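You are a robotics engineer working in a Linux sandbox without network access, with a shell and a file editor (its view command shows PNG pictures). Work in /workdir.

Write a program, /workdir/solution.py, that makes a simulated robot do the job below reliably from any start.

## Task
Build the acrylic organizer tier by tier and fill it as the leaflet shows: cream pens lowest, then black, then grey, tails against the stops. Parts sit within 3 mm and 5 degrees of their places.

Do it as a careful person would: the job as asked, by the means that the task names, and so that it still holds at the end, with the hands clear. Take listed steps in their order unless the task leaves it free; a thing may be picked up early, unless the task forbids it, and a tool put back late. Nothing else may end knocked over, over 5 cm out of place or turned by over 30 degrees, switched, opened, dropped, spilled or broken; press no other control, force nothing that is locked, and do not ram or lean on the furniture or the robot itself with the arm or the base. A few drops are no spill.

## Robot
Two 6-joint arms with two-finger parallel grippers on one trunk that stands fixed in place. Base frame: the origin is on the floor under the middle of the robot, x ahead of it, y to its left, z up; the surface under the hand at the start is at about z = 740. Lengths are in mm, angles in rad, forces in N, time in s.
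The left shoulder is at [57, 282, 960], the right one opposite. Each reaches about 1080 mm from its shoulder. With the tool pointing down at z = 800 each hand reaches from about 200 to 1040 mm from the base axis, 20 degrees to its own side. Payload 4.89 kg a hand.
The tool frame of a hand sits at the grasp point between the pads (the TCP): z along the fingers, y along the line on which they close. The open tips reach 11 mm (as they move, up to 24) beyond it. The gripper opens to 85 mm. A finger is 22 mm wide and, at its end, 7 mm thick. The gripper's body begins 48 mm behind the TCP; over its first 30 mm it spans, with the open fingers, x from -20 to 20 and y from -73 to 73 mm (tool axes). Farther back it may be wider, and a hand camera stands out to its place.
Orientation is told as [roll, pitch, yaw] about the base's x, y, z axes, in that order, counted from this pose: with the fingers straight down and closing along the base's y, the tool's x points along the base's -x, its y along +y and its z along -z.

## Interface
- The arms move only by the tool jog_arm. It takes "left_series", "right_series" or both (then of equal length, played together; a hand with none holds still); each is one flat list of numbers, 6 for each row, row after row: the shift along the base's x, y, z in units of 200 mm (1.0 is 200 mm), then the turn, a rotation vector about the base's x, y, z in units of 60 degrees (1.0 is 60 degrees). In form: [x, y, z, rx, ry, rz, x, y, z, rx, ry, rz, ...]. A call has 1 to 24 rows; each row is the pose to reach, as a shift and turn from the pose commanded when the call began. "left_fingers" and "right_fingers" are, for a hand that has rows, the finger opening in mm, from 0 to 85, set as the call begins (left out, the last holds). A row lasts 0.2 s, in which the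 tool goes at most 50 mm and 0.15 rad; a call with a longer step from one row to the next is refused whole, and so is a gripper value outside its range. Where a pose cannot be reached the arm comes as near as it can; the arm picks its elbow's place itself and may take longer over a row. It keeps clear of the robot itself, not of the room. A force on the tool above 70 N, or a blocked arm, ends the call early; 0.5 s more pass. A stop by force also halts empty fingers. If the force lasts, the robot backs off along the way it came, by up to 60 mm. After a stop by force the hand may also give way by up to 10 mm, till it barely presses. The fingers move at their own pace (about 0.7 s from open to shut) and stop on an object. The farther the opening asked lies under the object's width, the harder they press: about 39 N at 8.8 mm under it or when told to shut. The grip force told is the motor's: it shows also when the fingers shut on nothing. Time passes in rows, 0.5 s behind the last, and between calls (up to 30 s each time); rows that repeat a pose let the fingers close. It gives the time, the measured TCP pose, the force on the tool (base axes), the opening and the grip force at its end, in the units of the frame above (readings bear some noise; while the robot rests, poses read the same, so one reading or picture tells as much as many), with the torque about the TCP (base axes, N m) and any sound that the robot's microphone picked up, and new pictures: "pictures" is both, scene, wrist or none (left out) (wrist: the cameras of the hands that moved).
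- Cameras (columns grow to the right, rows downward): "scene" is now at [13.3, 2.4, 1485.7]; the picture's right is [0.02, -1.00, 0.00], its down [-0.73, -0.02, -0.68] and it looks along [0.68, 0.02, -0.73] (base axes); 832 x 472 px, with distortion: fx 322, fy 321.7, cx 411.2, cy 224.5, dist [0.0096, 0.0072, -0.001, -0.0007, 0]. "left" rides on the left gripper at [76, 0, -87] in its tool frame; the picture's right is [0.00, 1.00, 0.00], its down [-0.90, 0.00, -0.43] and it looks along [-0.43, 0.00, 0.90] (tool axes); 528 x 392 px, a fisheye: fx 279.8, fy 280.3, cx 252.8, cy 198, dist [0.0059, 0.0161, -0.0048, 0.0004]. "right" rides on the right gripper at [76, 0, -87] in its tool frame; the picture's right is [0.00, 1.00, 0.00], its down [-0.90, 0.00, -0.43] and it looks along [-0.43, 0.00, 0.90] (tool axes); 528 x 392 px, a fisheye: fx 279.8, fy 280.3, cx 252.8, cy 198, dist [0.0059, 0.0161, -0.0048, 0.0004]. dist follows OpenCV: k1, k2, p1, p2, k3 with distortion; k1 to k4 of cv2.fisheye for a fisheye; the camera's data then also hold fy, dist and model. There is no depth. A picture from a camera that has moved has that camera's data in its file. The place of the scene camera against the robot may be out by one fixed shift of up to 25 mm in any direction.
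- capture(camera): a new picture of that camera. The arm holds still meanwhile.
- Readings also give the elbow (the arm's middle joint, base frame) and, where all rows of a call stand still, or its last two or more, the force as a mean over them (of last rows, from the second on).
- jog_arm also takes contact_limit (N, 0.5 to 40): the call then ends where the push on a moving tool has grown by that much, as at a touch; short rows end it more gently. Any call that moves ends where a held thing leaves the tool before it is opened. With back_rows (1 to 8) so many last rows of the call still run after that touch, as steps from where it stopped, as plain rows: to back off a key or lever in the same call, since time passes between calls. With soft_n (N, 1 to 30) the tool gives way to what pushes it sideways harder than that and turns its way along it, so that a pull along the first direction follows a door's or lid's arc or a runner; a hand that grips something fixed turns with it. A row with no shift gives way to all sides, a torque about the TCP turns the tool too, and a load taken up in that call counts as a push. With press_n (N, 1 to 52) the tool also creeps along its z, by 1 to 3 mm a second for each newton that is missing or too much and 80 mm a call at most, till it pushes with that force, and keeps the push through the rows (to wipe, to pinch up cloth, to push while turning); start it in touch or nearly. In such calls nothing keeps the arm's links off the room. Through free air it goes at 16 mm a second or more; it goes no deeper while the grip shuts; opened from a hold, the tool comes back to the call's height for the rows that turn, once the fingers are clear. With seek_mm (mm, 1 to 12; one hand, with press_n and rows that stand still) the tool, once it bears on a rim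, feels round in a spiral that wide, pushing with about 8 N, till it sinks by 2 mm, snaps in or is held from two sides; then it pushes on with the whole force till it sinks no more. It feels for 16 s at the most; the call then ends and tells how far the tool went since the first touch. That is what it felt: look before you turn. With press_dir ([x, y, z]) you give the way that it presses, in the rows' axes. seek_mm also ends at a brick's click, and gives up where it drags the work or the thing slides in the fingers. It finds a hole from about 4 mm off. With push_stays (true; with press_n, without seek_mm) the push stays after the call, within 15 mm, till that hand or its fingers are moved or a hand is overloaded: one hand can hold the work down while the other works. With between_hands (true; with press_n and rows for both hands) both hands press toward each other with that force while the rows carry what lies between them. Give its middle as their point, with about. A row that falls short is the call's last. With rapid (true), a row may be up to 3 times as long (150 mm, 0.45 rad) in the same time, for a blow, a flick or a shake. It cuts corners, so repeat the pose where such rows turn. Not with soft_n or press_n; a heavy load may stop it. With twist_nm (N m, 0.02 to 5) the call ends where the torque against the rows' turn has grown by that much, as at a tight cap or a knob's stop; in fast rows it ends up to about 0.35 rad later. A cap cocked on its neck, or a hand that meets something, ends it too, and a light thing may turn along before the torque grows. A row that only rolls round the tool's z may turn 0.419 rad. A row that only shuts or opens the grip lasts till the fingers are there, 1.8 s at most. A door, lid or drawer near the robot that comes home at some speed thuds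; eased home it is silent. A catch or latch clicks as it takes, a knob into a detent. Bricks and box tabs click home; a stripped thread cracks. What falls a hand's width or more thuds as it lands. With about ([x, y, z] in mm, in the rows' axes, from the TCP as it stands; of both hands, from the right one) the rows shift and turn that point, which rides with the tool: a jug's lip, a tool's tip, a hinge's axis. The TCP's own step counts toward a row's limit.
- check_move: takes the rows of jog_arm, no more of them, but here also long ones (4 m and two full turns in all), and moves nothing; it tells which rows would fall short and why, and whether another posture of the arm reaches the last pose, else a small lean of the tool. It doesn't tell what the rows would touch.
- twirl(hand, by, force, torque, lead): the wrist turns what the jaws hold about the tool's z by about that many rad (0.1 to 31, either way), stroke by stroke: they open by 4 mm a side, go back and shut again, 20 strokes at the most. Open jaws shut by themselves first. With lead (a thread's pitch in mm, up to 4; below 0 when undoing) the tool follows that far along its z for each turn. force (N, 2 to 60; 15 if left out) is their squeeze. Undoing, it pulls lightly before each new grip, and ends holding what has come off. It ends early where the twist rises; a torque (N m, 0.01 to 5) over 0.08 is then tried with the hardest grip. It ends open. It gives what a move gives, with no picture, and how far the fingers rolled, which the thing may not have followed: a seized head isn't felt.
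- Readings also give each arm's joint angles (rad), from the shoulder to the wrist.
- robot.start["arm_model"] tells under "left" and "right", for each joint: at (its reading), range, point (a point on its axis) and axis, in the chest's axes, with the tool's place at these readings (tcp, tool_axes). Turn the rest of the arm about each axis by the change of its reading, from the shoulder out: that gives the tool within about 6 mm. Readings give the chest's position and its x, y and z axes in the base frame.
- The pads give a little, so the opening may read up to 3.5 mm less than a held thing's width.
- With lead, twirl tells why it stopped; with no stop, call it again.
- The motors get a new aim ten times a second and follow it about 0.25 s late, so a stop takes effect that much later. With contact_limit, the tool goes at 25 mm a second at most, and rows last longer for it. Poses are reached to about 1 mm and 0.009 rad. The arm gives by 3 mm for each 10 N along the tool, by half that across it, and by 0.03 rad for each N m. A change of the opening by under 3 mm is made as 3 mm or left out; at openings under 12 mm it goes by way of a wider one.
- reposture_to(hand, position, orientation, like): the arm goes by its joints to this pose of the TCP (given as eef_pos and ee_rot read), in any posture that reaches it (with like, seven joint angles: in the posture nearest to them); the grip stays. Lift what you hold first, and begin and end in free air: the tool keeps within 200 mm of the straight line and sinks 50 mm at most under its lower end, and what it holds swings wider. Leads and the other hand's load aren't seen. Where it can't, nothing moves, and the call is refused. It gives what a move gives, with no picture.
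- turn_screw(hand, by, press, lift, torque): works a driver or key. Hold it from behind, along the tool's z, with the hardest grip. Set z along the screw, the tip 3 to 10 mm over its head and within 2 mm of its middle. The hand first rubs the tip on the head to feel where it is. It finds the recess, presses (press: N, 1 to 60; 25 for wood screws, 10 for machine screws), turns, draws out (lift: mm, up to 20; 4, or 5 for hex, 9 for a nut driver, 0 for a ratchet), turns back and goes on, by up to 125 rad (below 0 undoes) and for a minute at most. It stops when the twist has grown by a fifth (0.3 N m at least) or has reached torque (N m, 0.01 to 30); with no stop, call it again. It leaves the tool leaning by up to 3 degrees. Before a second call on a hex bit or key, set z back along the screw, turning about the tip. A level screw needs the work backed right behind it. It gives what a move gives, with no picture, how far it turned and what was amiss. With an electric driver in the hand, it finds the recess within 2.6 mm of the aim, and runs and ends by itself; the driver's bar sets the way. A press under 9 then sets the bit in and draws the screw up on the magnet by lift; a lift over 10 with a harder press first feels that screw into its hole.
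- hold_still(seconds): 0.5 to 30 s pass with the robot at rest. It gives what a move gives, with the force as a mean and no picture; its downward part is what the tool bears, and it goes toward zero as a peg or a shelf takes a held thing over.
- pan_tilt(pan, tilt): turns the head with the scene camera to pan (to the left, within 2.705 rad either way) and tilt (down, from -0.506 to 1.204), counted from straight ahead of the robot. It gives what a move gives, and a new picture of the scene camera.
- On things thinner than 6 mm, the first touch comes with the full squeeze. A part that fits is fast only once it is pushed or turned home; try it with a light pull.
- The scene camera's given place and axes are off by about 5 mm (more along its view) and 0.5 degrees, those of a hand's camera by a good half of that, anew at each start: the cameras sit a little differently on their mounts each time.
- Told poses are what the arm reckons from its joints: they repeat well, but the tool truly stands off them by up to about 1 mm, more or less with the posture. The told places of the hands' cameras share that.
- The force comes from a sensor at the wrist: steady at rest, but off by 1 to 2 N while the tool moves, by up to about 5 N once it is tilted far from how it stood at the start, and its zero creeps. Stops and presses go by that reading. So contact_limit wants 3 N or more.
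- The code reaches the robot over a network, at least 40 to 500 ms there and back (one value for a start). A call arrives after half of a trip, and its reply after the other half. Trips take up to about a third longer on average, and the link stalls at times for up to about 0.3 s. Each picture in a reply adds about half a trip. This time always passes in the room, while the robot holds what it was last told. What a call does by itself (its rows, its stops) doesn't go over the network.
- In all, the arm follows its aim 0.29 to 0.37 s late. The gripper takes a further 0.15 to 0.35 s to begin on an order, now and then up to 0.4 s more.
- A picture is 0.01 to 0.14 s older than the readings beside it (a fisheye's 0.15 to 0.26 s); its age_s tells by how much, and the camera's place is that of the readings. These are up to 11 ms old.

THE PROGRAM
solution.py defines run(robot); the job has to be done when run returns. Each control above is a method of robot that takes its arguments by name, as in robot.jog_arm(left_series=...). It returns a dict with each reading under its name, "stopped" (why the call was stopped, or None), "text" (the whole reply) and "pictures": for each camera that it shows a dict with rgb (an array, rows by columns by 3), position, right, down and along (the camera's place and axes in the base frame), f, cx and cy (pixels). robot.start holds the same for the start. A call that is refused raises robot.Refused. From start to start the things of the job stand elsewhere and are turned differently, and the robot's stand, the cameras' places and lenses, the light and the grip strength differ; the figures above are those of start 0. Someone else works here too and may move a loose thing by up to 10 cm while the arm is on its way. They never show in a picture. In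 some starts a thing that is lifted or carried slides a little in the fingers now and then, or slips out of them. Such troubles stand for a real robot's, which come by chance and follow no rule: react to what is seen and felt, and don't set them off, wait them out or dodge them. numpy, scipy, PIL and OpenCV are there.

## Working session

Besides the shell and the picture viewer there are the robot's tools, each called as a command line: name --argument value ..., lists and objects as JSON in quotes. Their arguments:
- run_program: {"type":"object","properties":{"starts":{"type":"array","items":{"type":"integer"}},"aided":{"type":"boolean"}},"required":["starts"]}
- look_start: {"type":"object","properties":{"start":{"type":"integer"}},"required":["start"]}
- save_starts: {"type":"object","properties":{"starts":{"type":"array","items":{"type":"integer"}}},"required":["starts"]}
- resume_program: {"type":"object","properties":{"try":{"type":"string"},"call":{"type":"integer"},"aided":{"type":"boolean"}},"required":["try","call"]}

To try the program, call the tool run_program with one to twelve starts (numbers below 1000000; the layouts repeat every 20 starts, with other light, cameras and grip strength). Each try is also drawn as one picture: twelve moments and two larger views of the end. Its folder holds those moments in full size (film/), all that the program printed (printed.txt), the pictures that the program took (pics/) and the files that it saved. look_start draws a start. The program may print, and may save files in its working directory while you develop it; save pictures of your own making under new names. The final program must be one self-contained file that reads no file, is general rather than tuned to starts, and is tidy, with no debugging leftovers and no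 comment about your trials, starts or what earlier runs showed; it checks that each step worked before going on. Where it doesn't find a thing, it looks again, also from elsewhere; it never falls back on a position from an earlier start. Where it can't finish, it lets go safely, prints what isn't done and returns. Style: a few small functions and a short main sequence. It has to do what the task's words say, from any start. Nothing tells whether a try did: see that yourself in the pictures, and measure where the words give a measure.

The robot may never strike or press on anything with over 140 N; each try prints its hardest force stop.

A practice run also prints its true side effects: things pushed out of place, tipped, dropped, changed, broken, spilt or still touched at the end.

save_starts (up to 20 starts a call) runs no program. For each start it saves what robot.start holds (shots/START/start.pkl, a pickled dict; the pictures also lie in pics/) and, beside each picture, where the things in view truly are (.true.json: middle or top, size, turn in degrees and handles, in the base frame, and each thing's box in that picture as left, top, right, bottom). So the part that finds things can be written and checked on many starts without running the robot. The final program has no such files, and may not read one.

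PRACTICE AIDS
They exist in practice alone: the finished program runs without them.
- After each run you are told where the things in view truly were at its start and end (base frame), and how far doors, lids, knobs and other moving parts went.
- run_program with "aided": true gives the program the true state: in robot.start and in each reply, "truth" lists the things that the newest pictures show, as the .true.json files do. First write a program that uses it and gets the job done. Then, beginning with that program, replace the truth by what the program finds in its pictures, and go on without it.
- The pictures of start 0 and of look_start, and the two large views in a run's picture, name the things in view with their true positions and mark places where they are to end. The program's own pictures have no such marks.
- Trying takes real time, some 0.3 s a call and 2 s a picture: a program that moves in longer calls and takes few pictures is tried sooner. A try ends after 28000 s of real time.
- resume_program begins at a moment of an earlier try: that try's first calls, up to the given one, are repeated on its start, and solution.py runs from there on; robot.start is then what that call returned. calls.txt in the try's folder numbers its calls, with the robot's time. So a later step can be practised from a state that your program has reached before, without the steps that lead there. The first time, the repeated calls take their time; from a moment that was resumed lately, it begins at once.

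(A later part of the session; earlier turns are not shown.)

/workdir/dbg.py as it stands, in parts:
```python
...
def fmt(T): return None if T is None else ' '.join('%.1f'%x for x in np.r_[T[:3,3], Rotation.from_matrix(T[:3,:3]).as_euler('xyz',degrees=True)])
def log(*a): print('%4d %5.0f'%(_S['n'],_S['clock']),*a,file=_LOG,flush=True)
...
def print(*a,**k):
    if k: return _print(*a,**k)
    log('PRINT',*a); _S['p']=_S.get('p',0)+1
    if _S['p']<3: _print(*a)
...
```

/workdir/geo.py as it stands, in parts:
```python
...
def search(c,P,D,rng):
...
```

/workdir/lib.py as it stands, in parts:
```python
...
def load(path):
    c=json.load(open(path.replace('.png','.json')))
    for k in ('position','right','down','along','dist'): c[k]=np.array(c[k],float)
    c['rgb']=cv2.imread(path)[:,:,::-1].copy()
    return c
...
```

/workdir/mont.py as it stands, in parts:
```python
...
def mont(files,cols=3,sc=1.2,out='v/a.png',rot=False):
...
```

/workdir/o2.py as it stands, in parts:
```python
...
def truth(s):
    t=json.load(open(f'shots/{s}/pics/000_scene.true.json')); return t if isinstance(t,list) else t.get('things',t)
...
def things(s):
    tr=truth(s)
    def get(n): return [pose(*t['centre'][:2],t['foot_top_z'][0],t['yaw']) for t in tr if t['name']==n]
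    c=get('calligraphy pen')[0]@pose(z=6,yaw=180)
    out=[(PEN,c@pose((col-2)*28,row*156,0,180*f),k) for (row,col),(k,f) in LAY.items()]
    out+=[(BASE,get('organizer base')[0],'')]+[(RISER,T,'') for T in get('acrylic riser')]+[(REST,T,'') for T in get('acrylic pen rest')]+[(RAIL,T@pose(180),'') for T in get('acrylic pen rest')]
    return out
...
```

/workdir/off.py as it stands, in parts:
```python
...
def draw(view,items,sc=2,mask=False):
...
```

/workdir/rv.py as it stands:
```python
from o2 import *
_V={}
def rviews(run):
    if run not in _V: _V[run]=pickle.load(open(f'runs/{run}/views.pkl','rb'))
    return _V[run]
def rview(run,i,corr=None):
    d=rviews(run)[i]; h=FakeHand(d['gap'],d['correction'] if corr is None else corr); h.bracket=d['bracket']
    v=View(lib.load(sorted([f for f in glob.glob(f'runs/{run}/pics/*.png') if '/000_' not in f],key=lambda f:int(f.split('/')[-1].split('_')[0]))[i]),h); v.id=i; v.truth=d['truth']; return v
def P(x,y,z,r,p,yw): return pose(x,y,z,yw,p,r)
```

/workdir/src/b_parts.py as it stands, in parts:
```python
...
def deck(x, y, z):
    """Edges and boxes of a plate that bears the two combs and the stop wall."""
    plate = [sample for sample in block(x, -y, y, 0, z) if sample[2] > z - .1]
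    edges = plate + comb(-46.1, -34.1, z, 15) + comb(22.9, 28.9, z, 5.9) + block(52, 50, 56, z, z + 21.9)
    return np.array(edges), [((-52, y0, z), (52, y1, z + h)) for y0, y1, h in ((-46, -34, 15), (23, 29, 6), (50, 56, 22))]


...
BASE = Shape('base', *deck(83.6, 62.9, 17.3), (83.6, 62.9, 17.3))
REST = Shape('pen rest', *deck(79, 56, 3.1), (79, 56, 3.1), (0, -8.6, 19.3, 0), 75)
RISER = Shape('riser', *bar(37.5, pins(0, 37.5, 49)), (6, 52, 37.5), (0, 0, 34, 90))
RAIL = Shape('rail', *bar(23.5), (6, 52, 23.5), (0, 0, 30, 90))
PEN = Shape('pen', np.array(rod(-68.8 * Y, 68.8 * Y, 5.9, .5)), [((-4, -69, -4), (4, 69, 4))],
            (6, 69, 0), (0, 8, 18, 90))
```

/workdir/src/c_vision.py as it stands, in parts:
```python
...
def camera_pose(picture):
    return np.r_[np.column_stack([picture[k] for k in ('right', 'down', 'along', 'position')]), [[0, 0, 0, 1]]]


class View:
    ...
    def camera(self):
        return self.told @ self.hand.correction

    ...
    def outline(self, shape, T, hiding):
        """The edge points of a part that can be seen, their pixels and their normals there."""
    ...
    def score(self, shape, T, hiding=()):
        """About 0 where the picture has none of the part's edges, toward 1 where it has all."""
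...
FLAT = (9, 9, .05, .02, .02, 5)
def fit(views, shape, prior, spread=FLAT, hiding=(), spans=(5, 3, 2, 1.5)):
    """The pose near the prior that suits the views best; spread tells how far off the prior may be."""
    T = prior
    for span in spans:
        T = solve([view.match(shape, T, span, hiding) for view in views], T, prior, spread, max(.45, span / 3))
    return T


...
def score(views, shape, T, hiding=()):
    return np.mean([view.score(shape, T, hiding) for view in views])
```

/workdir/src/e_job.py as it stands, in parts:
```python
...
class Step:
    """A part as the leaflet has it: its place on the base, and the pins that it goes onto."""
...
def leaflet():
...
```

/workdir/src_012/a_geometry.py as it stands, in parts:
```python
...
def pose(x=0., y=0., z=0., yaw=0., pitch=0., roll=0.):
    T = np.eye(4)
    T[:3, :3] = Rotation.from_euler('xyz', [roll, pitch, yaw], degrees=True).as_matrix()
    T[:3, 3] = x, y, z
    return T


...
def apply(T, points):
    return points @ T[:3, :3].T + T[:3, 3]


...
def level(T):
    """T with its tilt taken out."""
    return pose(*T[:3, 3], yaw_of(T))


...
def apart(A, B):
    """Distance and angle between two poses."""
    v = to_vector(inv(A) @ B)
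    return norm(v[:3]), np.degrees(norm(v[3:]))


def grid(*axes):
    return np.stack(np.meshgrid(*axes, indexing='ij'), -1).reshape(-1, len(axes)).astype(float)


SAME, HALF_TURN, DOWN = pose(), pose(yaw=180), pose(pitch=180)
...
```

```bash
cd /workdir && L(){ awk -v a=$2 -v b=$3 '$1>=a && $1<=b' runs/013_start$1/log.txt | cut -c1-${4:-190} | sed 's/  */ /g'; echo; }; L 2015 418 442; L 2015 474 486 260; L 2016 165 200; L 2218 222 250
```

```text
 418 737 TRUTH acrylic pen rest [623.0, -53.0, 874.0] 175.0 1
 418 737 inhand v 120 px 0 true [([1.0, 0.5, 7.4], 1)]
 418 737 hover 477 0.39
 420 742 STOP touch [622.9, -43.7, 862.5] 74.8 [-0.8, 0.1, 2.5]
 423 746 STOP touch [623.3, -43.8, 863.9] 74.8 [-0.7, -0.3, 0.2]
 433 760 STOP !!!stopped in row 2 (left hand): the held thing left the tool; the commanded pose is now the measured one [625.0, -43.9, 886.3] 64.5 [-0.5, -0.3, 0.8]
 435 763 !!!SEAT FAILED -0.4 -1.1 29.6 0.2 0.1 0.2 12.3 stops 7
 438 765 TRUTH acrylic pen rest [619.0, -75.0, 861.0] 175.0 10
 440 767 survey l v [121, 122] 622.6 -52.0 740.2 0.0 0.0 175.2 [0.48, 0.36]
 440 767 sits 12 riser 0.5 -0.2 -1.5 -0.1 0.5 0.0 [0.67, 0.36]
 440 767 STEP 13 acrylic pen rest real 1110

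 475 895 loose v 136 l astray []
 477 904 loose v 137 l astray []
 479 912 loose v 138 l astray []
 480 921 STOP !!!stopped in row 11 (left hand): the arm was blocked; the commanded pose is now the measured one [645.4, 559.1, 1071.1] 85.1 [-0.2, 0.1, 1.2]
 481 921 loose v 139 l astray []
 482 928 STOP !!!stopped in row 4 (left hand): the arm was blocked (forearm on something outside); the commanded pose is now the measured one [588.6, 579.3, 1070.9] 85.1 [0.1, -0.4, 1.1]
 483 928 loose v 140 l astray []
 484 934 STOP !!!stopped in row 2 (left hand): the arm was blocked; the commanded pose is now the measured one [576.8, 580.8, 1069.4] 85.1 [0.1, -0.5, 1.3]
 485 934 loose v 141 l astray []
 485 934 PRINT Stopped: no loose acrylic pen rest was found.
 486 940 PRINT Not done: acrylic pen rest at [ 0. 0. 98.] on the base.
 486 940 PRINT Not done: grey pen at [-39. -20. 120.] on the base.
 486 940 PRINT Not done: grey pen at [-13. -20. 120.] on the base.
 486 940 PRINT Not done: grey pen at [ 13. -20. 120.] on the base.
 486 940 PRINT Not done: grey pen at [ 39. -20. 120.] on the base.
 486 940 PRINT Not done: wood rail at [-70. 0. 102.] on the base.
 486 940 PRINT Not done: wood rail at [ 70. 0. 102.] on the base.
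 486 940 FINAL call(129.1,234.1,16;-85,90) orga(0.0,0.0,20;0,0) sign(-13.4,-19.2,36;-180,82) sign(38.8,-18.7,36;-180,82) sign(-39.4,-20.5,37;-180,82) sign(11.8,-20.0,37;-179,82) rise(-70.3,-0.1,43;-180,0) rise(69.3,0.0,43;-180,0) rest(-1.0,-0.1,69;0,0) tech(
 486 940 END real 1562

 165 326 loose v 50 l [(560, 273, 744, 0.54), (693, 318, 743, 0.75), (558, 309, 743, 0.52)]
 170 338 tri v [51, 52] 560.8 273.4 744.6 0.2 -0.0 94.0 [0.79, 0.82]
 175 344 STOP !!!stopped in row 5 (left hand): the held thing left the tool; the commanded pose is now the measured one [560.5, 272.8, 818.3] 0.0 [0.7, -0.1, 0.0]
 175 344 pick l 0.0 -0.2 0.0 33.4 -179.7 0.0 90.0
 178 350 !!!SEAT FAILED 0.3 -0.4 28.1 -0.0 -0.2 -0.1 0.0 stops 1
 183 354 survey l v [54, 55] 642.3 68.9 739.9 0.0 0.0 -22.1 [0.68, 0.68]
 183 354 sits 4 riser 0.5 0.2 0.5 0.1 0.0 -0.0 [0.65, 0.65]
 183 354 STEP 5 acrylic riser real 642
 185 359 loose v 56 l astray [(560, 272, 743, 0.77), (693, 317, 743, 0.73), (558, 308, 743, 0.49)]
 190 375 tri v [57, 58] 560.3 273.4 744.7 0.3 0.2 93.7 [0.79, 0.82]
 195 381 pick l 12.0 0.3 0.0 34.1 -180.0 -0.2 90.0
 199 388 TRUTH acrylic riser [707.0, 43.0, 810.0] 158.0 0
 199 388 inhand v 60 px 0 true [([0.0, -0.5, 24.0], 0)]
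 199 388 hover 508 0.72

 222 447 loose v 63 l [(697, 516, 744, 0.52), (561, 529, 743, 0.41)]
 227 456 tri v [64, 65] 699.7 516.3 744.4 0.3 0.1 -93.1 [0.65, 0.63]
 232 464 STOP !!!stopped in row 5 (left hand): the held thing left the tool; the commanded pose is now the measured one [690.5, 516.7, 804.4] 58.1 [0.1, -0.2, -0.6]
 232 464 pick l 58.1 0.3 8.6 20.0 -179.7 -0.4 180.0
 236 474 !!!SEAT FAILED 0.0 0.5 27.9 0.1 -0.2 -0.1 0.0 stops 1
 241 478 survey l v [67, 68] 697.6 166.3 740.0 0.0 0.0 149.6 [0.67, 0.7]
 241 478 sits 5 riser 1.2 0.3 -1.4 0.0 -0.1 0.4 [0.78, 0.72]
 241 478 STEP 6 acrylic pen rest real 744
 243 483 loose v 69 l astray [(696, 517, 744, 0.52), (562, 528, 743, 0.4), (558, -88, 743, 0.28)]
 248 493 tri v [70, 71] 698.5 517.0 744.6 0.3 -0.2 -92.7 [0.65, 0.69]
```

```bash
cd /workdir && cat > p2.py <<'E'
from rv import *
import os
SH={'pen':PEN,'riser':RISER,'pen rest':REST,'rail':RAIL}; NOM={'pen':0,'riser':24.5,'pen rest':12,'rail':0}
data=[]
for d in sorted(glob.glob('runs/01[23]_*')):
    run=d[5:]; V=rviews(run)
    for l in open(d+'/log.txt'):
        m=re.search(r'STEP (\d+) \w+ (.*) real',l)
        if m: cur,name=int(m.group(1)),m.group(2)
        m=re.search(r'  pick \w \S+ (.*)',l)
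        if m: held=P(*map(float,m.group(1).split()))
        m=re.search(r'inhand v (?:\d+ )?(\d+) ',l)
        if m:
            i=int(m.group(1)); t=re.search(r'true \[\(\[(.*?)\], (\d+)\)',l)
            if t: q=np.array(eval(t.group(1))); tz=q[2]-NOM[name]; tilt=int(t.group(2))
            else: tz=np.nan; tilt=0
            if name=='rail' or abs(tz)>20: tz=np.nan
            data.append((run,cur,name,held,i,tz,tilt))
pickle.dump(data,open('inhand.pkl','wb'))
steps=np.arange(-12,14.01,.25)
def curves(x):
    run,cur,name,held,i,tz,tilt=x
    return np.array([[v.score(SH[name],v.tool@pose(z=s)@held) for s in steps] for v in (rview(run,i-1),rview(run,i))])
if __name__=='__main__':
    from multiprocessing import Pool
    with Pool(2) as p: C=p.map(curves,data,8)
    pickle.dump(C,open('curves.pkl','wb'))
E
time python3 p2.py && cat > p3.py <<'E'
import pickle,numpy as np
data=pickle.load(open('inhand.pkl','rb')); C=pickle.load(open('curves.pkl','rb')); steps=np.arange(-12,14.01,.25)
for name in ('riser','pen rest','rail','pen'):
    rows=[]
    for (run,cur,n,held,i,tz,tilt),c in zip(data,C):
        if n!=name: continue
        a,b=steps[c.argmax(1)]; rows.append((run[4:],cur,-tz,a,b,c[0].max(),c[1].max(),c[1][48],i))
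    r=np.array([x[2:] for x in rows]); ok=abs(r[:,0])<2; ok|=np.isnan(r[:,0])
    print(name,len(r),'still: a',np.percentile(r[ok,1],[0,5,50,95,100]),'b',np.percentile(r[ok,2],[0,5,50,95,100]),'b-a',np.percentile(r[ok,2]-r[ok,1],[0,5,50,95,100]))
    k=0
    for x in rows:
        if abs(x[2])>=2.5 or abs(x[4])>2.5:
            k+=1
            if k<22: print('  %s s%d true %.1f a %.1f b %.1f  scores %.2f %.2f at0 %.2f v%d'%x)
E
python3 p3.py
```

```text
riser 97 still: a [-12.     -1.425   0.5     1.425   3.   ] b [-2.25 -1.25  0.25  1.5   3.  ] b-a [-2.75  -1.425  0.     1.6   13.25 ]
  start1001 s12 true 4.6 a 0.2 b 5.5  scores 0.63 0.60 at0 0.32 v106
  start1004 s12 true 5.5 a 0.2 b 6.2  scores 0.70 0.78 at0 0.45 v106
  start1008 s4 true 4.8 a 1.0 b 5.5  scores 0.61 0.70 at0 0.33 v53
  start1008 s11 true 11.3 a 1.0 b 12.8  scores 0.75 0.75 at0 0.20 v106
  start1010 s11 true 3.3 a 0.5 b 4.5  scores 0.76 0.83 at0 0.53 v99
  start2015 s5 true 4.6 a -1.0 b 5.5  scores 0.90 0.80 at0 0.45 v58
  start2100 s4 true 1.3 a 0.5 b 3.0  scores 0.59 0.68 at0 0.42 v58
  start2218 s11 true 2.5 a 1.2 b 3.8  scores 0.82 0.74 at0 0.48 v112
  start2303 s5 true 4.0 a 1.2 b 4.5  scores 0.83 0.72 at0 0.42 v53
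  start2509 s11 true 2.9 a 1.2 b 4.2  scores 0.54 0.46 at0 0.30 v116
pen rest 49 still: a [-0.75 -0.7  -0.25  0.25  0.25] b [-0.75 -0.75 -0.25  0.25  0.5 ] b-a [-0.25 -0.25  0.    0.25  0.5 ]
  start2015 s13 true 4.6 a -0.2 b 4.8  scores 0.81 0.75 at0 0.29 v120
  start2016 s6 true 2.9 a 0.0 b 4.5  scores 0.70 0.71 at0 0.25 v67
  start2218 s6 true 5.1 a 0.5 b 7.0  scores 0.77 0.70 at0 0.19 v73
  start2303 s6 true 6.7 a 0.2 b 7.5  scores 0.70 0.66 at0 0.17 v67
rail 46 still: a [-1.25 -0.75  0.5   1.75  3.  ] b [-2.    -0.75   0.25   2.875  4.   ] b-a [-1.25   -1.     -0.25    1.6875  3.5   ]
  start2011 s18 true nan a 1.5 b 3.2  scores 0.81 0.84 at0 0.67 v156
  start2100 s19 true nan a 0.0 b 3.0  scores 0.88 0.83 at0 0.67 v171
  start2509 s19 true nan a 0.5 b 4.0  scores 0.70 0.76 at0 0.55 v179
pen 286 still: a [-10.5   -2.     0.     2.75  13.  ] b [-10.5  -2.5  -0.5   1.5  13.5] b-a [-12.75  -3.    -0.25   1.5   13.75]
  start1002 s15 true nan a -1.0 b -3.2  scores 0.58 0.64 at0 0.54 v129
  start1004 s9 true -5.8 a -4.0 b -8.0  scores 0.64 0.66 at0 0.50 v83
  start1004 s10 true -3.5 a 1.2 b -0.8  scores 0.78 0.86 at0 0.84 v90
  start1007 s1 true 1.2 a -1.0 b 4.5  scores 0.65 0.67 at0 0.58 v30
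  start1007 s10 true -4.7 a -1.5 b -3.0  scores 0.68 0.70 at0 0.64 v97
  start1009 s14 true nan a 2.8 b 3.2  scores 0.57 0.70 at0 0.47 v129
  start1009 s17 true nan a -0.2 b 11.5  scores 0.63 0.57 at0 0.51 v150
  start1012 s9 true -3.5 a 0.5 b 0.5  scores 0.59 0.64 at0 0.63 v83
  start1013 s9 true -2.7 a -1.0 b -2.2  scores 0.70 0.76 at0 0.75 v83
  start1014 s1 true -1.1 a -6.8 b -7.8  scores 0.54 0.68 at0 0.64 v23
  start1014 s8 true -0.8 a -2.0 b -3.2  scores 0.69 0.68 at0 0.51 v76
  start1014 s16 true nan a -1.5 b -10.5  scores 0.63 0.68 at0 0.62 v136
  start2006 s1 true -0.1 a 0.8 b 2.8  scores 0.50 0.53 at0 0.40 v30
  start2006 s9 true -2.5 a 0.2 b -1.2  scores 0.52 0.55 at0 0.53 v90
  start2006 s15 true nan a -2.5 b -3.2  scores 0.63 0.63 at0 0.44 v136
  start2011 s8 true -3.5 a -2.0 b 0.0  scores 0.58 0.81 at0 0.81 v76
  start2011 s10 true -3.8 a 0.2 b 0.0  scores 0.71 0.71 at0 0.71 v94
  start2011 s14 true -2.9 a -1.5 b -1.0  scores 0.65 0.73 at0 0.64 v126
  start2011 s15 true nan a -7.2 b -8.0  scores 0.57 0.62 at0 0.46 v133
  start2011 s16 true nan a -5.5 b -4.0  scores 0.52 0.59 at0 0.50 v140
  start2015 s9 true -3.8 a 1.0 b -1.5  scores 0.57 0.65 at0 0.63 v90
real	0m28.927s
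user	0m51.907s
sys	0m2.299s
```

```bash
cd /workdir && L(){ awk -v a=$2 -v b=$3 '$1>=a && $1<=b' runs/013_start$1/log.txt | cut -c1-${4:-170} | sed 's/  */ /g'; echo; }; L 2303 175 278 | grep -v -E "hover|loose|survey"; L 2017 420 428 | grep -E "inhand|MOVED"; L 2408 336 339 | grep -E "inhand|MOVED"; grep -h hover runs/01[23]*/log.txt | awk '{print $5}' | sort -n | head -20 | tr '\n' ' '; cat > p1.py <<'E'
from rv import *
ims=[]
for run,i in (('013_start2017',int(sys.argv[1])),('013_start2408',int(sys.argv[2]))):
    v=rview(run,i); t=[t for t in v.truth if t['name']=='organizer base'][0]
    L=[l for l in open(f'runs/{run}/log.txt') if 'survey' in l and int(l.split()[0])<rviews(run)[i]['call']][-1]
    B=P(*map(float,L.split(']')[1].split('[')[0].split()))
    ims.append(draw(v,[(REST,B@pose(z=56),'')],1.25)); print(t,fmt(B))
mont(ims,2,1)
E
```

```text
 175 388 tri v [50, 51] 587.2 329.6 744.3 0.0 -0.2 84.8 [0.71, 0.88]
 180 396 pick l 12.1 -0.3 0.0 33.6 -180.0 0.2 90.0
 184 404 TRUTH acrylic riser [492.0, 55.0, 807.0] 104.0 0
 184 404 inhand v 53 px 0 true [([0.6, -0.1, 20.5], 0)]
 186 410 STOP touch [493.7, 55.0, 796.5] 12.1 [-0.1, -1.0, 0.7]
 189 415 STOP touch [492.6, 55.0, 796.7] 12.1 [1.0, -0.8, -0.2]
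 244 508 !!!SEAT FAILED 0.6 -0.6 23.1 -0.2 -0.4 0.4 12.1 stops 20
 250 523 set_down 587.2 329.6 744.3 0.0 -0.2 84.8
 255 529 sits 4 riser -0.3 -0.6 0.1 0.0 0.0 0.1 [0.71, 0.82]
 255 529 STEP 5 acrylic riser real 724
 262 545 tri v [57, 58] 587.0 329.6 743.7 -0.2 -0.4 84.5 [0.74, 0.87]
 267 552 pick l 12.1 0.3 0.0 33.8 179.8 0.4 90.0
 271 560 TRUTH acrylic riser [490.0, 58.0, 811.0] 104.0 0
 271 560 inhand v 60 px 0 true [([-28.4, -17.2, -10.0], 82), ([0.7, 0.2, 25.0], 0)]
 273 566 seat 0.9 1.2 -0.0 -0.1 -0.0 0.3 12.1 stops 0
 278 573 TRUTH acrylic riser [492.0, 57.0, 783.0] 104.0 0

 427 828 inhand v 120 px 0 true [([0.2, 0.9, 12.4], 1)]
 427 828 !!!BASE MOVED 487 0.09
 338 637 inhand v 97 px 0 true [([-0.7, -0.1, -0.1], 81)]
 338 637 !!!BASE MOVED 365 0.1
0.21 0.22 0.22 0.23 0.24 0.24 0.24 0.25 0.25 0.25 0.25 0.25 0.26 0.27 0.27 0.28 0.29 0.29 0.29 0.3 
```

```bash
cd /workdir && cat > p4.py <<'E'
from rv import *
data=pickle.load(open('inhand.pkl','rb')); SH={'pen':PEN,'riser':RISER,'pen rest':REST,'rail':RAIL}; ST=leaflet()
def one(x):
    run,cur,name,held,i,tz,tilt=x; v=rview(run,i)
    L=[l for l in open(f'runs/{run}/log.txt') if 'survey' in l and int(l.split()[0])<rviews(run)[i]['call']][-1]
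    B=P(*map(float,L.split(']')[1].split('[')[0].split()))
    built=[Step(BASE,'',SAME)]+ST[:cur]; k=max(j for j,s in enumerate(built) if s.shape in(BASE,REST)); deck,*parts=built[k:]
    hid=[(s.shape,B@s.place) for s in parts]+[(SH[name],v.tool@held)]; out=[]
    for D in (SAME,pose(9,4,0,2),pose(-25,30,0,0)):
        T0=B@D@deck.place; T=fit([v],deck.shape,T0,FLAT,hid,(3,2,1.5)); out+=[len(v.outline(deck.shape,T0,hid)[0]),v.score(deck.shape,T0,hid),v.score(deck.shape,T,hid),*apart(T,T0)]
    return out
from multiprocessing import Pool
with Pool(2) as p: R=np.array(p.map(one,data,8))
np.set_printoptions(precision=2,suppress=True)
for k in (0,5,10): print(np.percentile(R[:,k:k+5],[0,1,5,50,95,99,100],axis=0).T)
for j in np.argsort(R[:,1])[:4]: print(data[j][:3],R[j,:5])
E
python3 p4.py
```

```text
[[305.   347.31 361.85 463.5  641.   699.07 723.  ]
 [  0.     0.22   0.3    0.57   0.74   0.79   0.81]
 [  0.02   0.27   0.35   0.6    0.77   0.81   0.83]
 [  0.03   0.04   0.09   0.35   0.88   1.22   1.32]
 [  0.     0.     0.01   0.05   0.16   0.2    0.34]]
[[293.   325.77 336.55 419.   627.15 697.43 742.  ]
 [  0.     0.     0.     0.     0.15   0.2    0.23]
 [  0.     0.     0.     0.     0.17   0.21   0.25]
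 [  0.02   0.07   0.13   0.43   0.93   1.28   1.56]
 [  0.     0.01   0.03   0.3    0.94   1.3    1.71]]
[[255.   271.62 289.85 345.   652.15 728.23 753.  ]
 [  0.     0.     0.     0.     0.12   0.15   0.17]
 [  0.     0.     0.     0.     0.13   0.16   0.17]
 [  0.04   0.08   0.14   0.55   1.23   1.44   2.08]
 [  0.     0.     0.02   0.24   0.93   1.27   1.74]]
('013_start2408', 10, 'pen') [367.     0.     0.35   1.22   0.11]
('013_start2017', 13, 'pen rest') [485.     0.09   0.02   0.46   0.3 ]
('013_start2408', 10, 'pen') [367.     0.19   0.41   0.96   0.11]
('013_start2408', 16, 'pen') [377.     0.21   0.53   1.23   0.34]
```

View /workdir/runs/013_start2015/film.png

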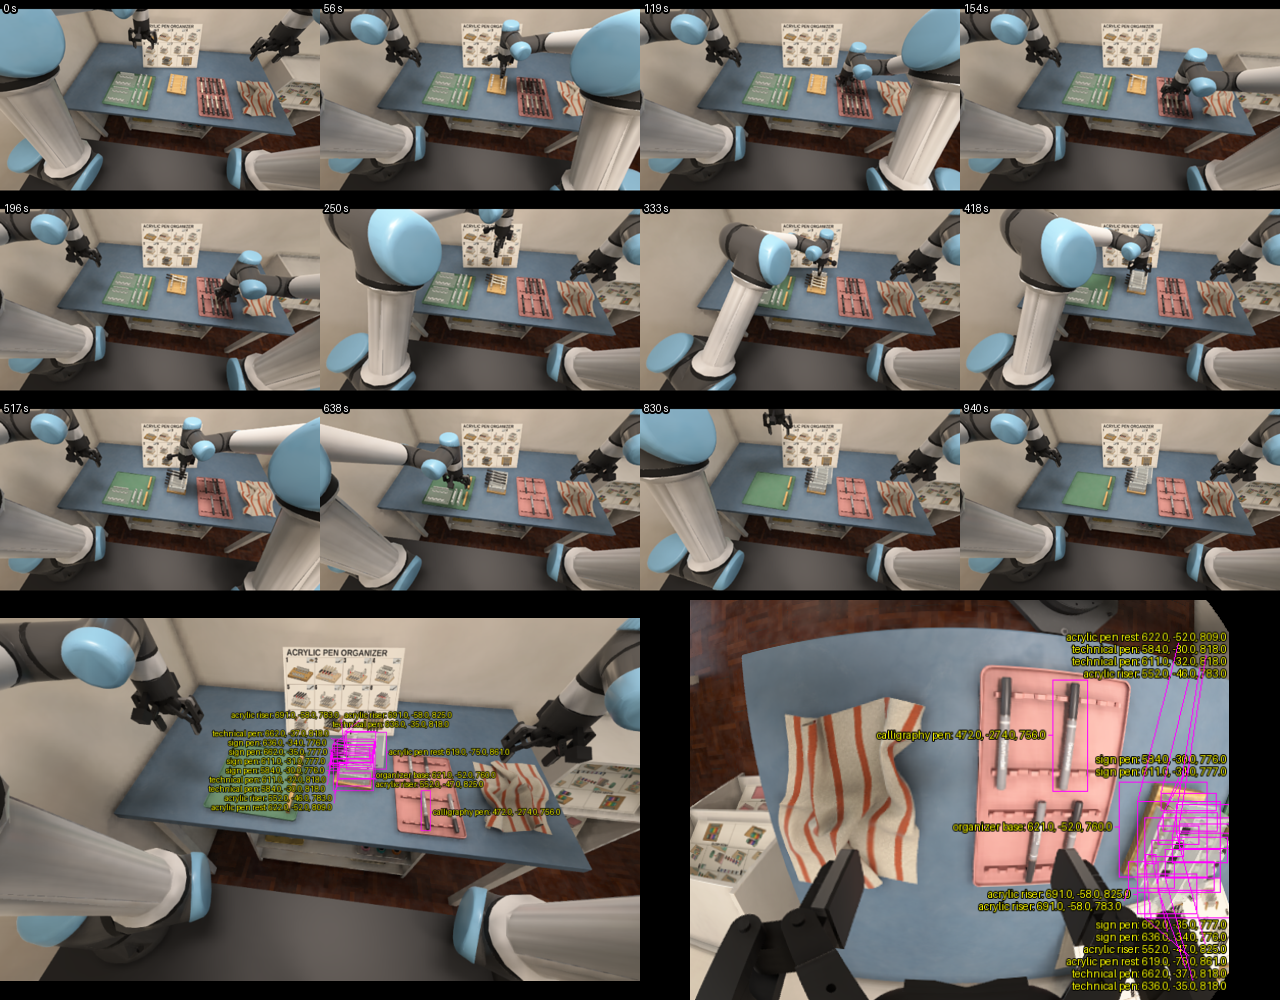

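```bash
cd /workdir && cat lib.py | head -40; cat > p5.py <<'E'
from o2 import *
ims=[]
for s in range(20):
    p=lib.load(f'shots/{s}/pics/000_scene.png'); C=camera_pose(p)
    xs,ys=np.arange(1300,100,-5.),np.arange(1200,-1000,-5.)
    q=apply(inv(C),grid(xs,ys,[740])); K=np.array([[p['f'],0,p['cx']],[0,p['fy'],p['cy']],[0,0,1]])
    uv=cv2.projectPoints(q,np.zeros(3),np.zeros(3),K,np.array(p['dist']))[0].reshape(len(xs),len(ys),2)
    flat=cv2.remap(p['rgb'],uv.astype(np.float32),None,1).astype(float)
    blue=((flat[...,2]>1.15*flat[...,0])&(flat[...,2]>flat[...,1])&(flat[...,2]>50)&(flat[...,2]<200)).astype(np.uint8)
    blue=cv2.morphologyEx(blue,cv2.MORPH_OPEN,np.ones((3,3)))
    tr=truth(s); b=[t for t in tr if t['name']=='organizer base'][0]['centre']; r=np.mean([t['centre'] for t in tr if t['name']=='acrylic pen rest'],0); c=[t for t in tr if t['name']=='calligraphy pen'][0]['centre']
    i=np.argmin(abs(xs-r[0])); row=blue[i-10:i+10].mean(0)>.3; j=np.argmin(abs(ys-b[1])); col=blue[:,j-5:j+5].mean(1)>.3
    print(s,'base',b[:2],'rests',r[:2].round(),'left edge',ys[row].max(),'-rest',ys[row].max()-round(r[1]),'-base',ys[row].max()-b[1],'near',xs[col].min(),xs[col].min()-b[0],'right',ys[row].min()-b[1])
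    im=flat.astype(np.uint8)[:,:,::-1].copy(); cv2.putText(im,str(s),(5,20),0,.7,(0,255,255),2); ims.append(im)
mont(ims[:20:2]+[ims[15],ims[19]],3,1)
E
python3 p5.py
```

```text
import numpy as np, cv2, json
from scipy.spatial.transform import Rotation as Rot
def load(path):
    c=json.load(open(path.replace('.png','.json')))
    for k in ('position','right','down','along','dist'): c[k]=np.array(c[k],float)
    c['rgb']=cv2.imread(path)[:,:,::-1].copy()
    return c
def axes(c): return np.array([c['right'],c['down'],c['along']])
def project(c,P):
    P=np.asarray(P,float); q=(P-c['position'])@axes(c).T
    x,y,z=q[...,0],q[...,1],q[...,2]; k=c['dist']
    if c['model']=='fisheye':
        r=np.hypot(x,y)+1e-9; t=np.arctan2(r,z); t2=t*t
        s=t*(1+t2*(k[0]+t2*(k[1]+t2*(k[2]+t2*k[3]))))/r
        u,v=x*s,y*s
    else:
        x,y=x/z,y/z; r2=x*x+y*y; s=1+r2*(k[0]+r2*(k[1]+r2*k[4]))
        u=x*s+2*k[2]*x*y+k[3]*(r2+2*x*x); v=y*s+k[2]*(r2+2*y*y)+2*k[3]*x*y
    return np.stack([c['cx']+c['f']*u,c['cy']+c['fy']*v],-1)
def ray(c,px):
    px=np.asarray(px,float).reshape(-1,1,2); K=np.array([[c['f'],0,c['cx']],[0,c['fy'],c['cy']],[0,0,1]])
    n=(cv2.fisheye.undistortPoints(px,K,c['dist']) if c['model']=='fisheye' else cv2.undistortPoints(px,K,c['dist'])).reshape(-1,2)
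    d=np.c_[n,np.ones(len(n))]@axes(c)
    return d/np.linalg.norm(d,axis=1)[:,None]
def onz(c,px,z):
    d=ray(c,px); return c['position']+d*((z-c['position'][2])/d[:,2])[:,None]
def pose(p,yaw=0):
    T=np.eye(4); T[:3,:3]=Rot.from_euler('z',yaw,degrees=True).as_matrix(); T[:3,3]=p; return T
def rect(c,T,ax,val,r1,r2,res=5,grid=10):
    a=np.arange(r1[0],r1[1],1/res); b=np.arange(r2[1],r2[0],-1/res)
    A,B=np.meshgrid(a,b); o=[i for i in range(3) if i!=ax]
    P=np.zeros(A.shape+(3,)); P[...,o[0]]=A; P[...,o[1]]=B; P[...,ax]=val
    uv=project(c,P@T[:3,:3].T+T[:3,3]).astype(np.float32)
    im=cv2.remap(np.ascontiguousarray(c['rgb'][:,:,::-1]),uv[...,0],uv[...,1],cv2.INTER_CUBIC)
    if grid:
        for x in range(int(np.ceil(r1[0]/grid))*grid,int(r1[1]),grid):
            for y in range(int(np.ceil(r2[0]/grid))*grid,int(r2[1]),grid):
                cv2.circle(im,(int((x-r1[0])*res),int((r2[1]-y)*res)),1,(0,0,255),-1)
            cv2.putText(im,str(x),(int((x-r1[0])*res)-8,12),0,0.35,(0,255,255),1)
        for y in range(int(np.ceil(r2[0]/grid))*grid,int(r2[1]),grid): cv2.putText(im,str(y),(0,int((r2[1]-y)*res)+4),0,0.35,(0,255,255),1)
0 base [698.0, 79.0] rests [684. 378.] left edge 1200.0 -rest 822.0 -base 1121.0 near 495.0 -203.0 right -759.0
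1 base [506.0, 180.0] rests [549. 520.] left edge 1200.0 -rest 680.0 -base 1020.0 near 350.0 -156.0 right -695.0
2 base [587.0, 101.0] rests [607. 472.] left edge 735.0 -rest 263.0 -base 634.0 near 395.0 -192.0 right -666.0
3 base [476.0, 123.0] rests [533. 478.] left edge 865.0 -rest 387.0 -base 742.0 near 340.0 -136.0 right -688.0
4 base [463.0, -33.0] rests [495. 325.] left edge 695.0 -rest 370.0 -base 728.0 near 280.0 -183.0 right -692.0
5 base [666.0, 118.0] rests [605. 470.] left edge 870.0 -rest 400.0 -base 752.0 near 405.0 -261.0 right -678.0
6 base [568.0, 161.0] rests [595. 475.] left edge 840.0 -rest 365.0 -base 679.0 near 390.0 -178.0 right -736.0
7 base [640.0, -13.0] rests [579. 320.] left edge 705.0 -rest 385.0 -base 718.0 near 400.0 -240.0 right -707.0
8 base [566.0, -19.0] rests [601. 325.] left edge 1115.0 -rest 790.0 -base 1134.0 near 400.0 -166.0 right -716.0
9 base [562.0, 151.0] rests [495. 475.] left edge 675.0 -rest 200.0 -base 524.0 near 295.0 -267.0 right -721.0
10 base [479.0, 64.0] rests [544. 380.] left edge 755.0 -rest 375.0 -base 691.0 near 350.0 -129.0 right -714.0
11 base [571.0, 57.0] rests [546. 425.] left edge 1145.0 -rest 720.0 -base 1088.0 near 105.0 -466.0 right -667.0
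12 base [539.0, 38.0] rests [528. 410.] left edge 720.0 -rest 310.0 -base 682.0 near 360.0 -179.0 right -643.0
13 base [541.0, 113.0] rests [592. 468.] left edge 880.0 -rest 412.0 -base 767.0 near 390.0 -151.0 right -683.0
14 base [525.0, -22.0] rests [548. 376.] left edge 740.0 -rest 364.0 -base 762.0 near 340.0 -185.0 right -658.0
15 base [620.0, -52.0] rests [540. 324.] left edge 1105.0 -rest 781.0 -base 1157.0 near 345.0 -275.0 right -653.0
16 base [644.0, 68.0] rests [618. 422.] left edge 1200.0 -rest 778.0 -base 1132.0 near 455.0 -189.0 right -688.0
17 base [616.0, 74.0] rests [688. 421.] left edge 770.0 -rest 349.0 -base 696.0 near 520.0 -96.0 right -669.0
18 base [695.0, 167.0] rests [631. 520.] left edge 1200.0 -rest 680.0 -base 1033.0 near 445.0 -250.0 right -697.0
19 base [561.0, 198.0] rests [595. 525.] left edge 1200.0 -rest 675.0 -base 1002.0 near 390.0 -171.0 right -728.0
```

View /workdir/v/a.png

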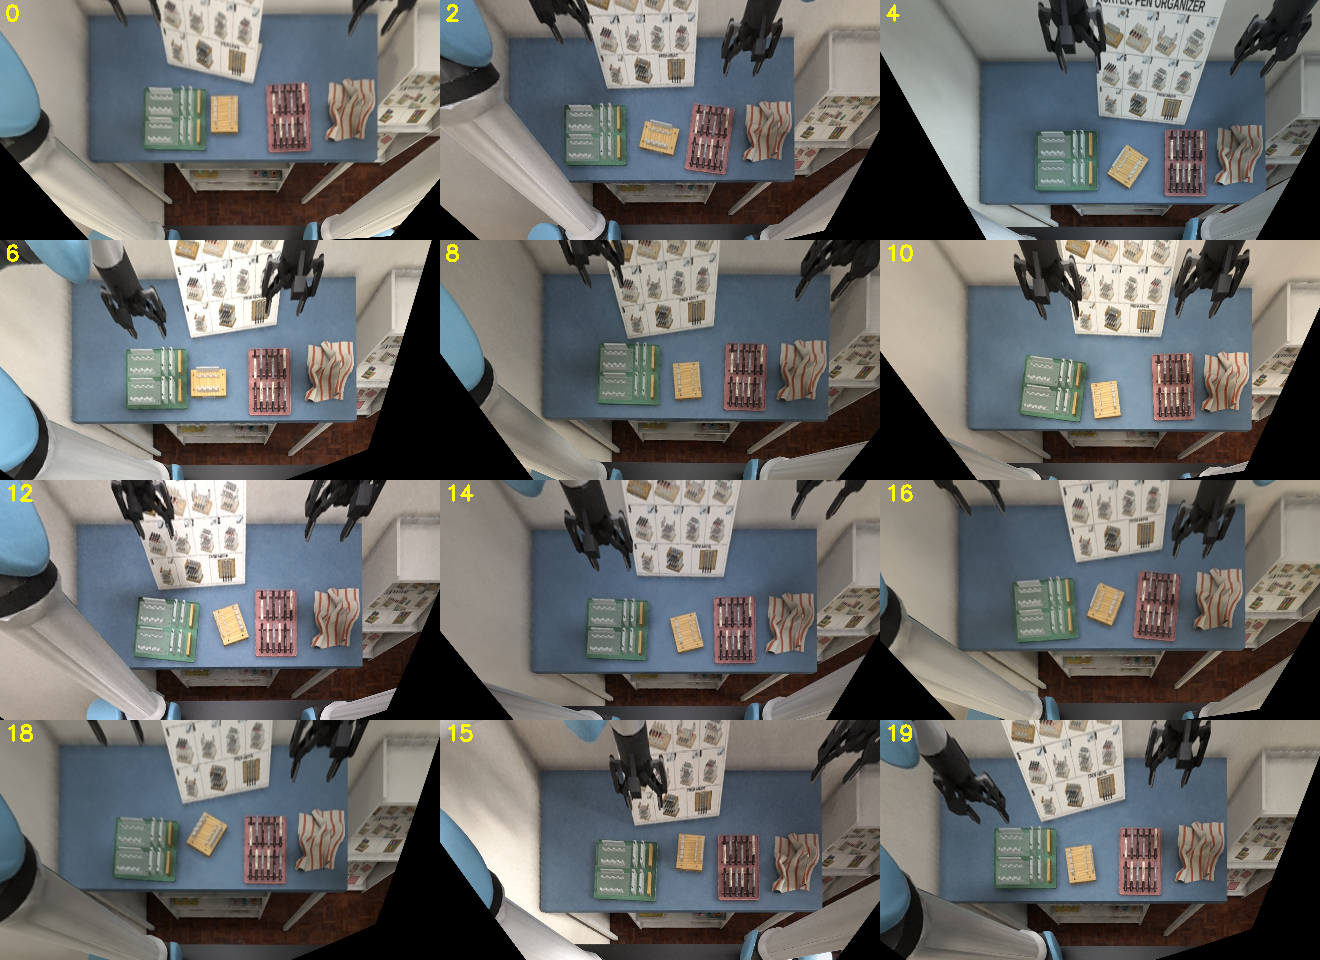

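```bash
cd /workdir && python3 - <<'E'
import glob,re,numpy as np
np.set_printoptions(precision=2,suppress=True,linewidth=150)
D={}
for f in glob.glob('runs/01[23]_*/log.txt'):
    for l in open(f):
        m=re.search(r'sits \d+ (pen rest|\w+) (.*) \[(.*)\]',l)
        if m: v=list(map(float,m.group(2).split())); sc=eval(m.group(3)); D.setdefault(m.group(1),[]).append(v[:3]+[np.linalg.norm(v[3:]),np.mean(sc),min(sc)])
for k,v in D.items(): print(k,len(v)); print(np.percentile(v,[0,1,5,50,95,99,100],axis=0).T)
E
awk '$1>=535 && $1<=575' runs/013_start2019/log.txt | cut -c1-140 | grep -v hover; grep -B3 -A6 REJECT runs/013_start2015/log.txt | sed -n 12,22p | cut -c1-140
```

```text
pen 286
[[-0.8  -0.7  -0.6   0.1   0.6   0.71  1.  ]
 [-0.9  -0.8   0.    0.9   1.7   2.    2.2 ]
 [-1.5  -1.3  -0.97 -0.1   0.9   1.3   1.8 ]
 [ 0.    0.    0.1   0.41  0.95  1.3   1.51]
 [ 0.4   0.52  0.63  0.77  0.86  0.88  0.91]
 [ 0.17  0.39  0.55  0.74  0.85  0.88  0.9 ]]
riser 101
[[-1.3  -0.8  -0.6   0.1   0.9   1.    1.2 ]
 [-1.2  -1.   -0.9   0.    1.    1.4   1.9 ]
 [-1.5  -1.4  -1.    0.    1.    1.3   1.3 ]
 [ 0.1   0.1   0.14  0.41  0.82  1.07  1.2 ]
 [ 0.52  0.65  0.68  0.73  0.78  0.79  0.8 ]
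 [ 0.36  0.55  0.63  0.71  0.76  0.78  0.79]]
pen rest 47
[[-0.3  -0.3  -0.2   0.   -0.    0.1   0.1 ]
 [-0.1  -0.1  -0.1   0.    0.    0.05  0.1 ]
 [-0.2  -0.15 -0.07  0.3   0.7   0.8   0.8 ]
 [ 0.    0.    0.03  0.14  0.39  0.47  0.51]
 [ 0.67  0.67  0.69  0.74  0.78  0.79  0.79]
 [ 0.59  0.61  0.65  0.73  0.77  0.78  0.78]]
rail 46
[[-0.3  -0.26 -0.18  0.45  0.9   1.1   1.1 ]
 [-1.7  -1.52 -1.2  -0.15  1.08  1.47  1.7 ]
 [-1.3  -1.3  -1.   -0.1   0.7   0.9   0.9 ]
 [ 0.1   0.17  0.3   0.69  1.04  1.11  1.14]
 [ 0.74  0.75  0.77  0.83  0.86  0.87  0.88]
 [ 0.64  0.66  0.7   0.79  0.84  0.86  0.86]]
 541  1170   survey r v [151, 152] 564.6 200.2 740.2 0.0 -0.0 -172.2 [0.56, 0.53]
 541  1170   !!!SITS NOT 15 pen 0.0 -2.8 0.6 0.4 0.0 -0.1 [0.75, 0.45]
 541  1170   sits 17 pen 0.3 1.1 0.9 0.2 0.0 -0.0 [0.73, 0.68]
 541  1170 STEP 15 grey pen real 1455
 545  1181   loose v 153 l astray [(602, 223, 860, 0.75), (575, 222, 860, 0.7), (510, 216, 860, 0.55), (536, 220, 860, 0.5)]
 549  1194   survey l v [154, 155] 565.8 199.4 740.2 0.0 -0.0 -172.4 [0.54, 0.56]
 554  1211   tri v [156, 157] 575.9 220.3 860.2 -7.4 -0.4 -172.3 [0.48, 0.82]
 558  1223    STOP touch [576.6, 211.9, 880.1] 19.0 [-0.6, -0.4, 1.1]
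 561  1228   pick l 11.9 7.6 0.0 19.9 172.4 0.4 -90.1
 564  1231   inhand v 159 px 0 true []
 567  1239   seat 0.7 1.4 0.5 0.0 0.1 0.0 11.9 stops 1
 574  1248   survey l v [160, 161] 566.0 199.3 740.2 0.0 -0.0 -172.4 [0.6, 0.58]
 574  1248   sits 15 pen -0.4 -0.9 -0.4 0.3 0.0 -0.2 [0.71, 0.62]
 574  1248 STEP 18 wood rail real 1539
 285   519 STEP 9 black pen real 839
 287   523   loose v 84 r  [(628, -327, 755, 0.63), (471, -329, 755, 0.76)]
 292   536   tri v [85, 86] 627.5 -330.2 745.5 10.2 -0.2 -87.8 [0.76, 0.73]
 292   536   !!!REJECT 628.8 -327.9 756.0 -0.0 0.0 -89.5
 298   546   tri v [87, 88] 471.5 -329.5 754.5 -0.9 0.0 90.3 [0.72, 0.72]
 303   552   pick r 12.1 -8.0 0.0 18.3 179.2 -0.0 90.0
 307   558       TRUTH technical pen [611.0, -30.0, 850.0] -5.0 84
 307   558   inhand v 90 px 0 true [([-0.1, 0.6, 3.8], 84)]
 307   558   hover 607 0.69
 310   564   seat 0.2 2.3 0.4 0.0 -0.2 -0.3 11.7 stops 0
```

```bash
cd /workdir && cat > p6.py <<'E'
from rv import *
SH={'pen':PEN,'riser':RISER,'pen rest':REST,'rail':RAIL}; data=[]
for d in sorted(glob.glob('runs/01[23]_*')):
    run=d[5:]
    for l in open(d+'/log.txt'):
        m=re.search(r'STEP (\d+) \w+ (.*) real',l)
        if m: cur,name=int(m.group(1)),m.group(2)
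        m=re.search(r'tri v \[(\d+), (\d+)\] (.*) \[',l)
        if m and int(l.split()[0])>55 and 'name' in dir():
            T=P(*map(float,m.group(3).split()))
            if T[2,3]<765: data.append((run,cur,name,int(m.group(1)),int(m.group(2)),T))
    del name
def one(x):
    run,cur,name,i,j,T=x; sh=SH[name]; V=[rview(run,i),rview(run,j)]; z=756 if sh is PEN else 744
    ray=T[:3,3]-V[0].camera[:3,3]; S=fit(V[:1],sh,level(pose(*ray*(z-T[2,3])/ray[2])@T),FLAT,spans=(3,2,1.5))
    N=fit(V,sh,S,FLAT); F=fit(V,sh,T,(9,9,6,6,.01,5) if sh is PEN else (9,9,6,1,1,5),spans=(1.5,))
    tr=[t['centre'] for v in V for t in v.truth if norm(np.subtract(t['centre'][:2],T[:2,3]))<9]
    e=[[np.nan]*2]*2 if not tr else [apply(inv(level(Q)),np.array(tr[0],float))[:2] for Q in (N,T)]
    return [score(V,sh,N),score(V,sh,F),T[2,3]-z,np.degrees(np.arccos(T[2,2])),*e[0],*e[1],*apply(inv(N),T[:3,3])[:2]]
from multiprocessing import Pool
with Pool(2) as p: R=np.array(p.map(one,data,8))
np.set_printoptions(precision=2,suppress=True,linewidth=150)
for n in SH:
    k=np.array([x[2]==n for x in data])&(R[:,1]>.45); r=R[k]; print(n,k.sum(),'gain of free',np.percentile(r[:,1]-r[:,0],[0,5,50,95,99,100]),'dz',np.percentile(r[:,2],[0,5,50,95,100]),'tilt',np.percentile(r[:,3],[50,95,100]))
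    print('   rms nominal/free/diff',np.sqrt(np.nanmean(r[:,4:]**2,0)),'max',np.nanmax(abs(r[:,4:]),0))
for j in np.argsort(R[:,0]-R[:,1])[:8]: print(data[j][:5],R[j,:4])
E
python3 p6.py; cat > p1.py <<'E'
from rv import *
ims=[rview('013_start2019',i).picture['rgb'][20:330,100:430,::-1].copy() for i in (151,152)]
mont(ims,2,1.6)
E
python3 p1.py
```

```text
pen 272 gain of free [-0.04 -0.01  0.    0.05  0.1   0.17] dz [-10.5  -2.1  -0.6   0.9   2.3] tilt [ 0.5   1.69 10.2 ]
   rms nominal/free/diff [0.82 1.14 0.85 1.15 0.23 0.26] max [2.   2.8  3.27 3.43 2.1  1.53]
riser 98 gain of free [-0.03 -0.01 -0.    0.01  0.01  0.02] dz [-1.5  -0.7   0.15  1.1   1.8 ] tilt [0.25 0.59 1.03]
   rms nominal/free/diff [0.8  0.66 0.82 0.66 0.13 0.28] max [1.74 1.81 1.8  2.2  0.44 0.9 ]
pen rest 50 gain of free [-0.   -0.    0.    0.01  0.02  0.02] dz [0.1  0.2  0.45 0.8  1.1 ] tilt [0.32 0.71 1.3 ]
   rms nominal/free/diff [0.76 0.7  0.79 0.71 0.12 0.07] max [1.39 1.41 1.5  1.38 0.29 0.28]
rail 47 gain of free [-0.01 -0.    0.    0.05  0.06  0.06] dz [-5.9  -4.12  0.5   2.37  4.4 ] tilt [0.36 0.7  0.91]
   rms nominal/free/diff [ nan  nan  nan  nan 0.17 0.37] max [ nan  nan  nan  nan 0.48 1.11]
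('012_start1008', 1, 'pen', 27, 28) [0.43 0.6  1.   2.2 ]
('013_start2408', 16, 'pen', 147, 148) [0.62 0.74 0.3  1.6 ]
('012_start1007', 1, 'pen', 27, 28) [0.5 0.6 0.9 2.5]
('013_start2011', 14, 'pen', 123, 124) [ 0.49  0.59 -2.9   1.1 ]
('013_start2011', 2, 'pen', 27, 28) [ 0.6   0.69 -1.    0.9 ]
('013_start2019', 9, 'pen', 87, 88) [ 0.71  0.78 -2.    0.51]
('013_start2303', 10, 'pen', 96, 97) [ 0.7   0.76 -1.6   0.6 ]
('013_start2408', 19, 'rail', 170, 171) [ 0.81  0.87 -5.9   0.3 ]/workdir/p6.py:25: RuntimeWarning: Mean of empty slice
  print('   rms nominal/free/diff',np.sqrt(np.nanmean(r[:,4:]**2,0)),'max',np.nanmax(abs(r[:,4:]),0))
/workdir/p6.py:25: RuntimeWarning: All-NaN slice encountered
  print('   rms nominal/free/diff',np.sqrt(np.nanmean(r[:,4:]**2,0)),'max',np.nanmax(abs(r[:,4:]),0))
```

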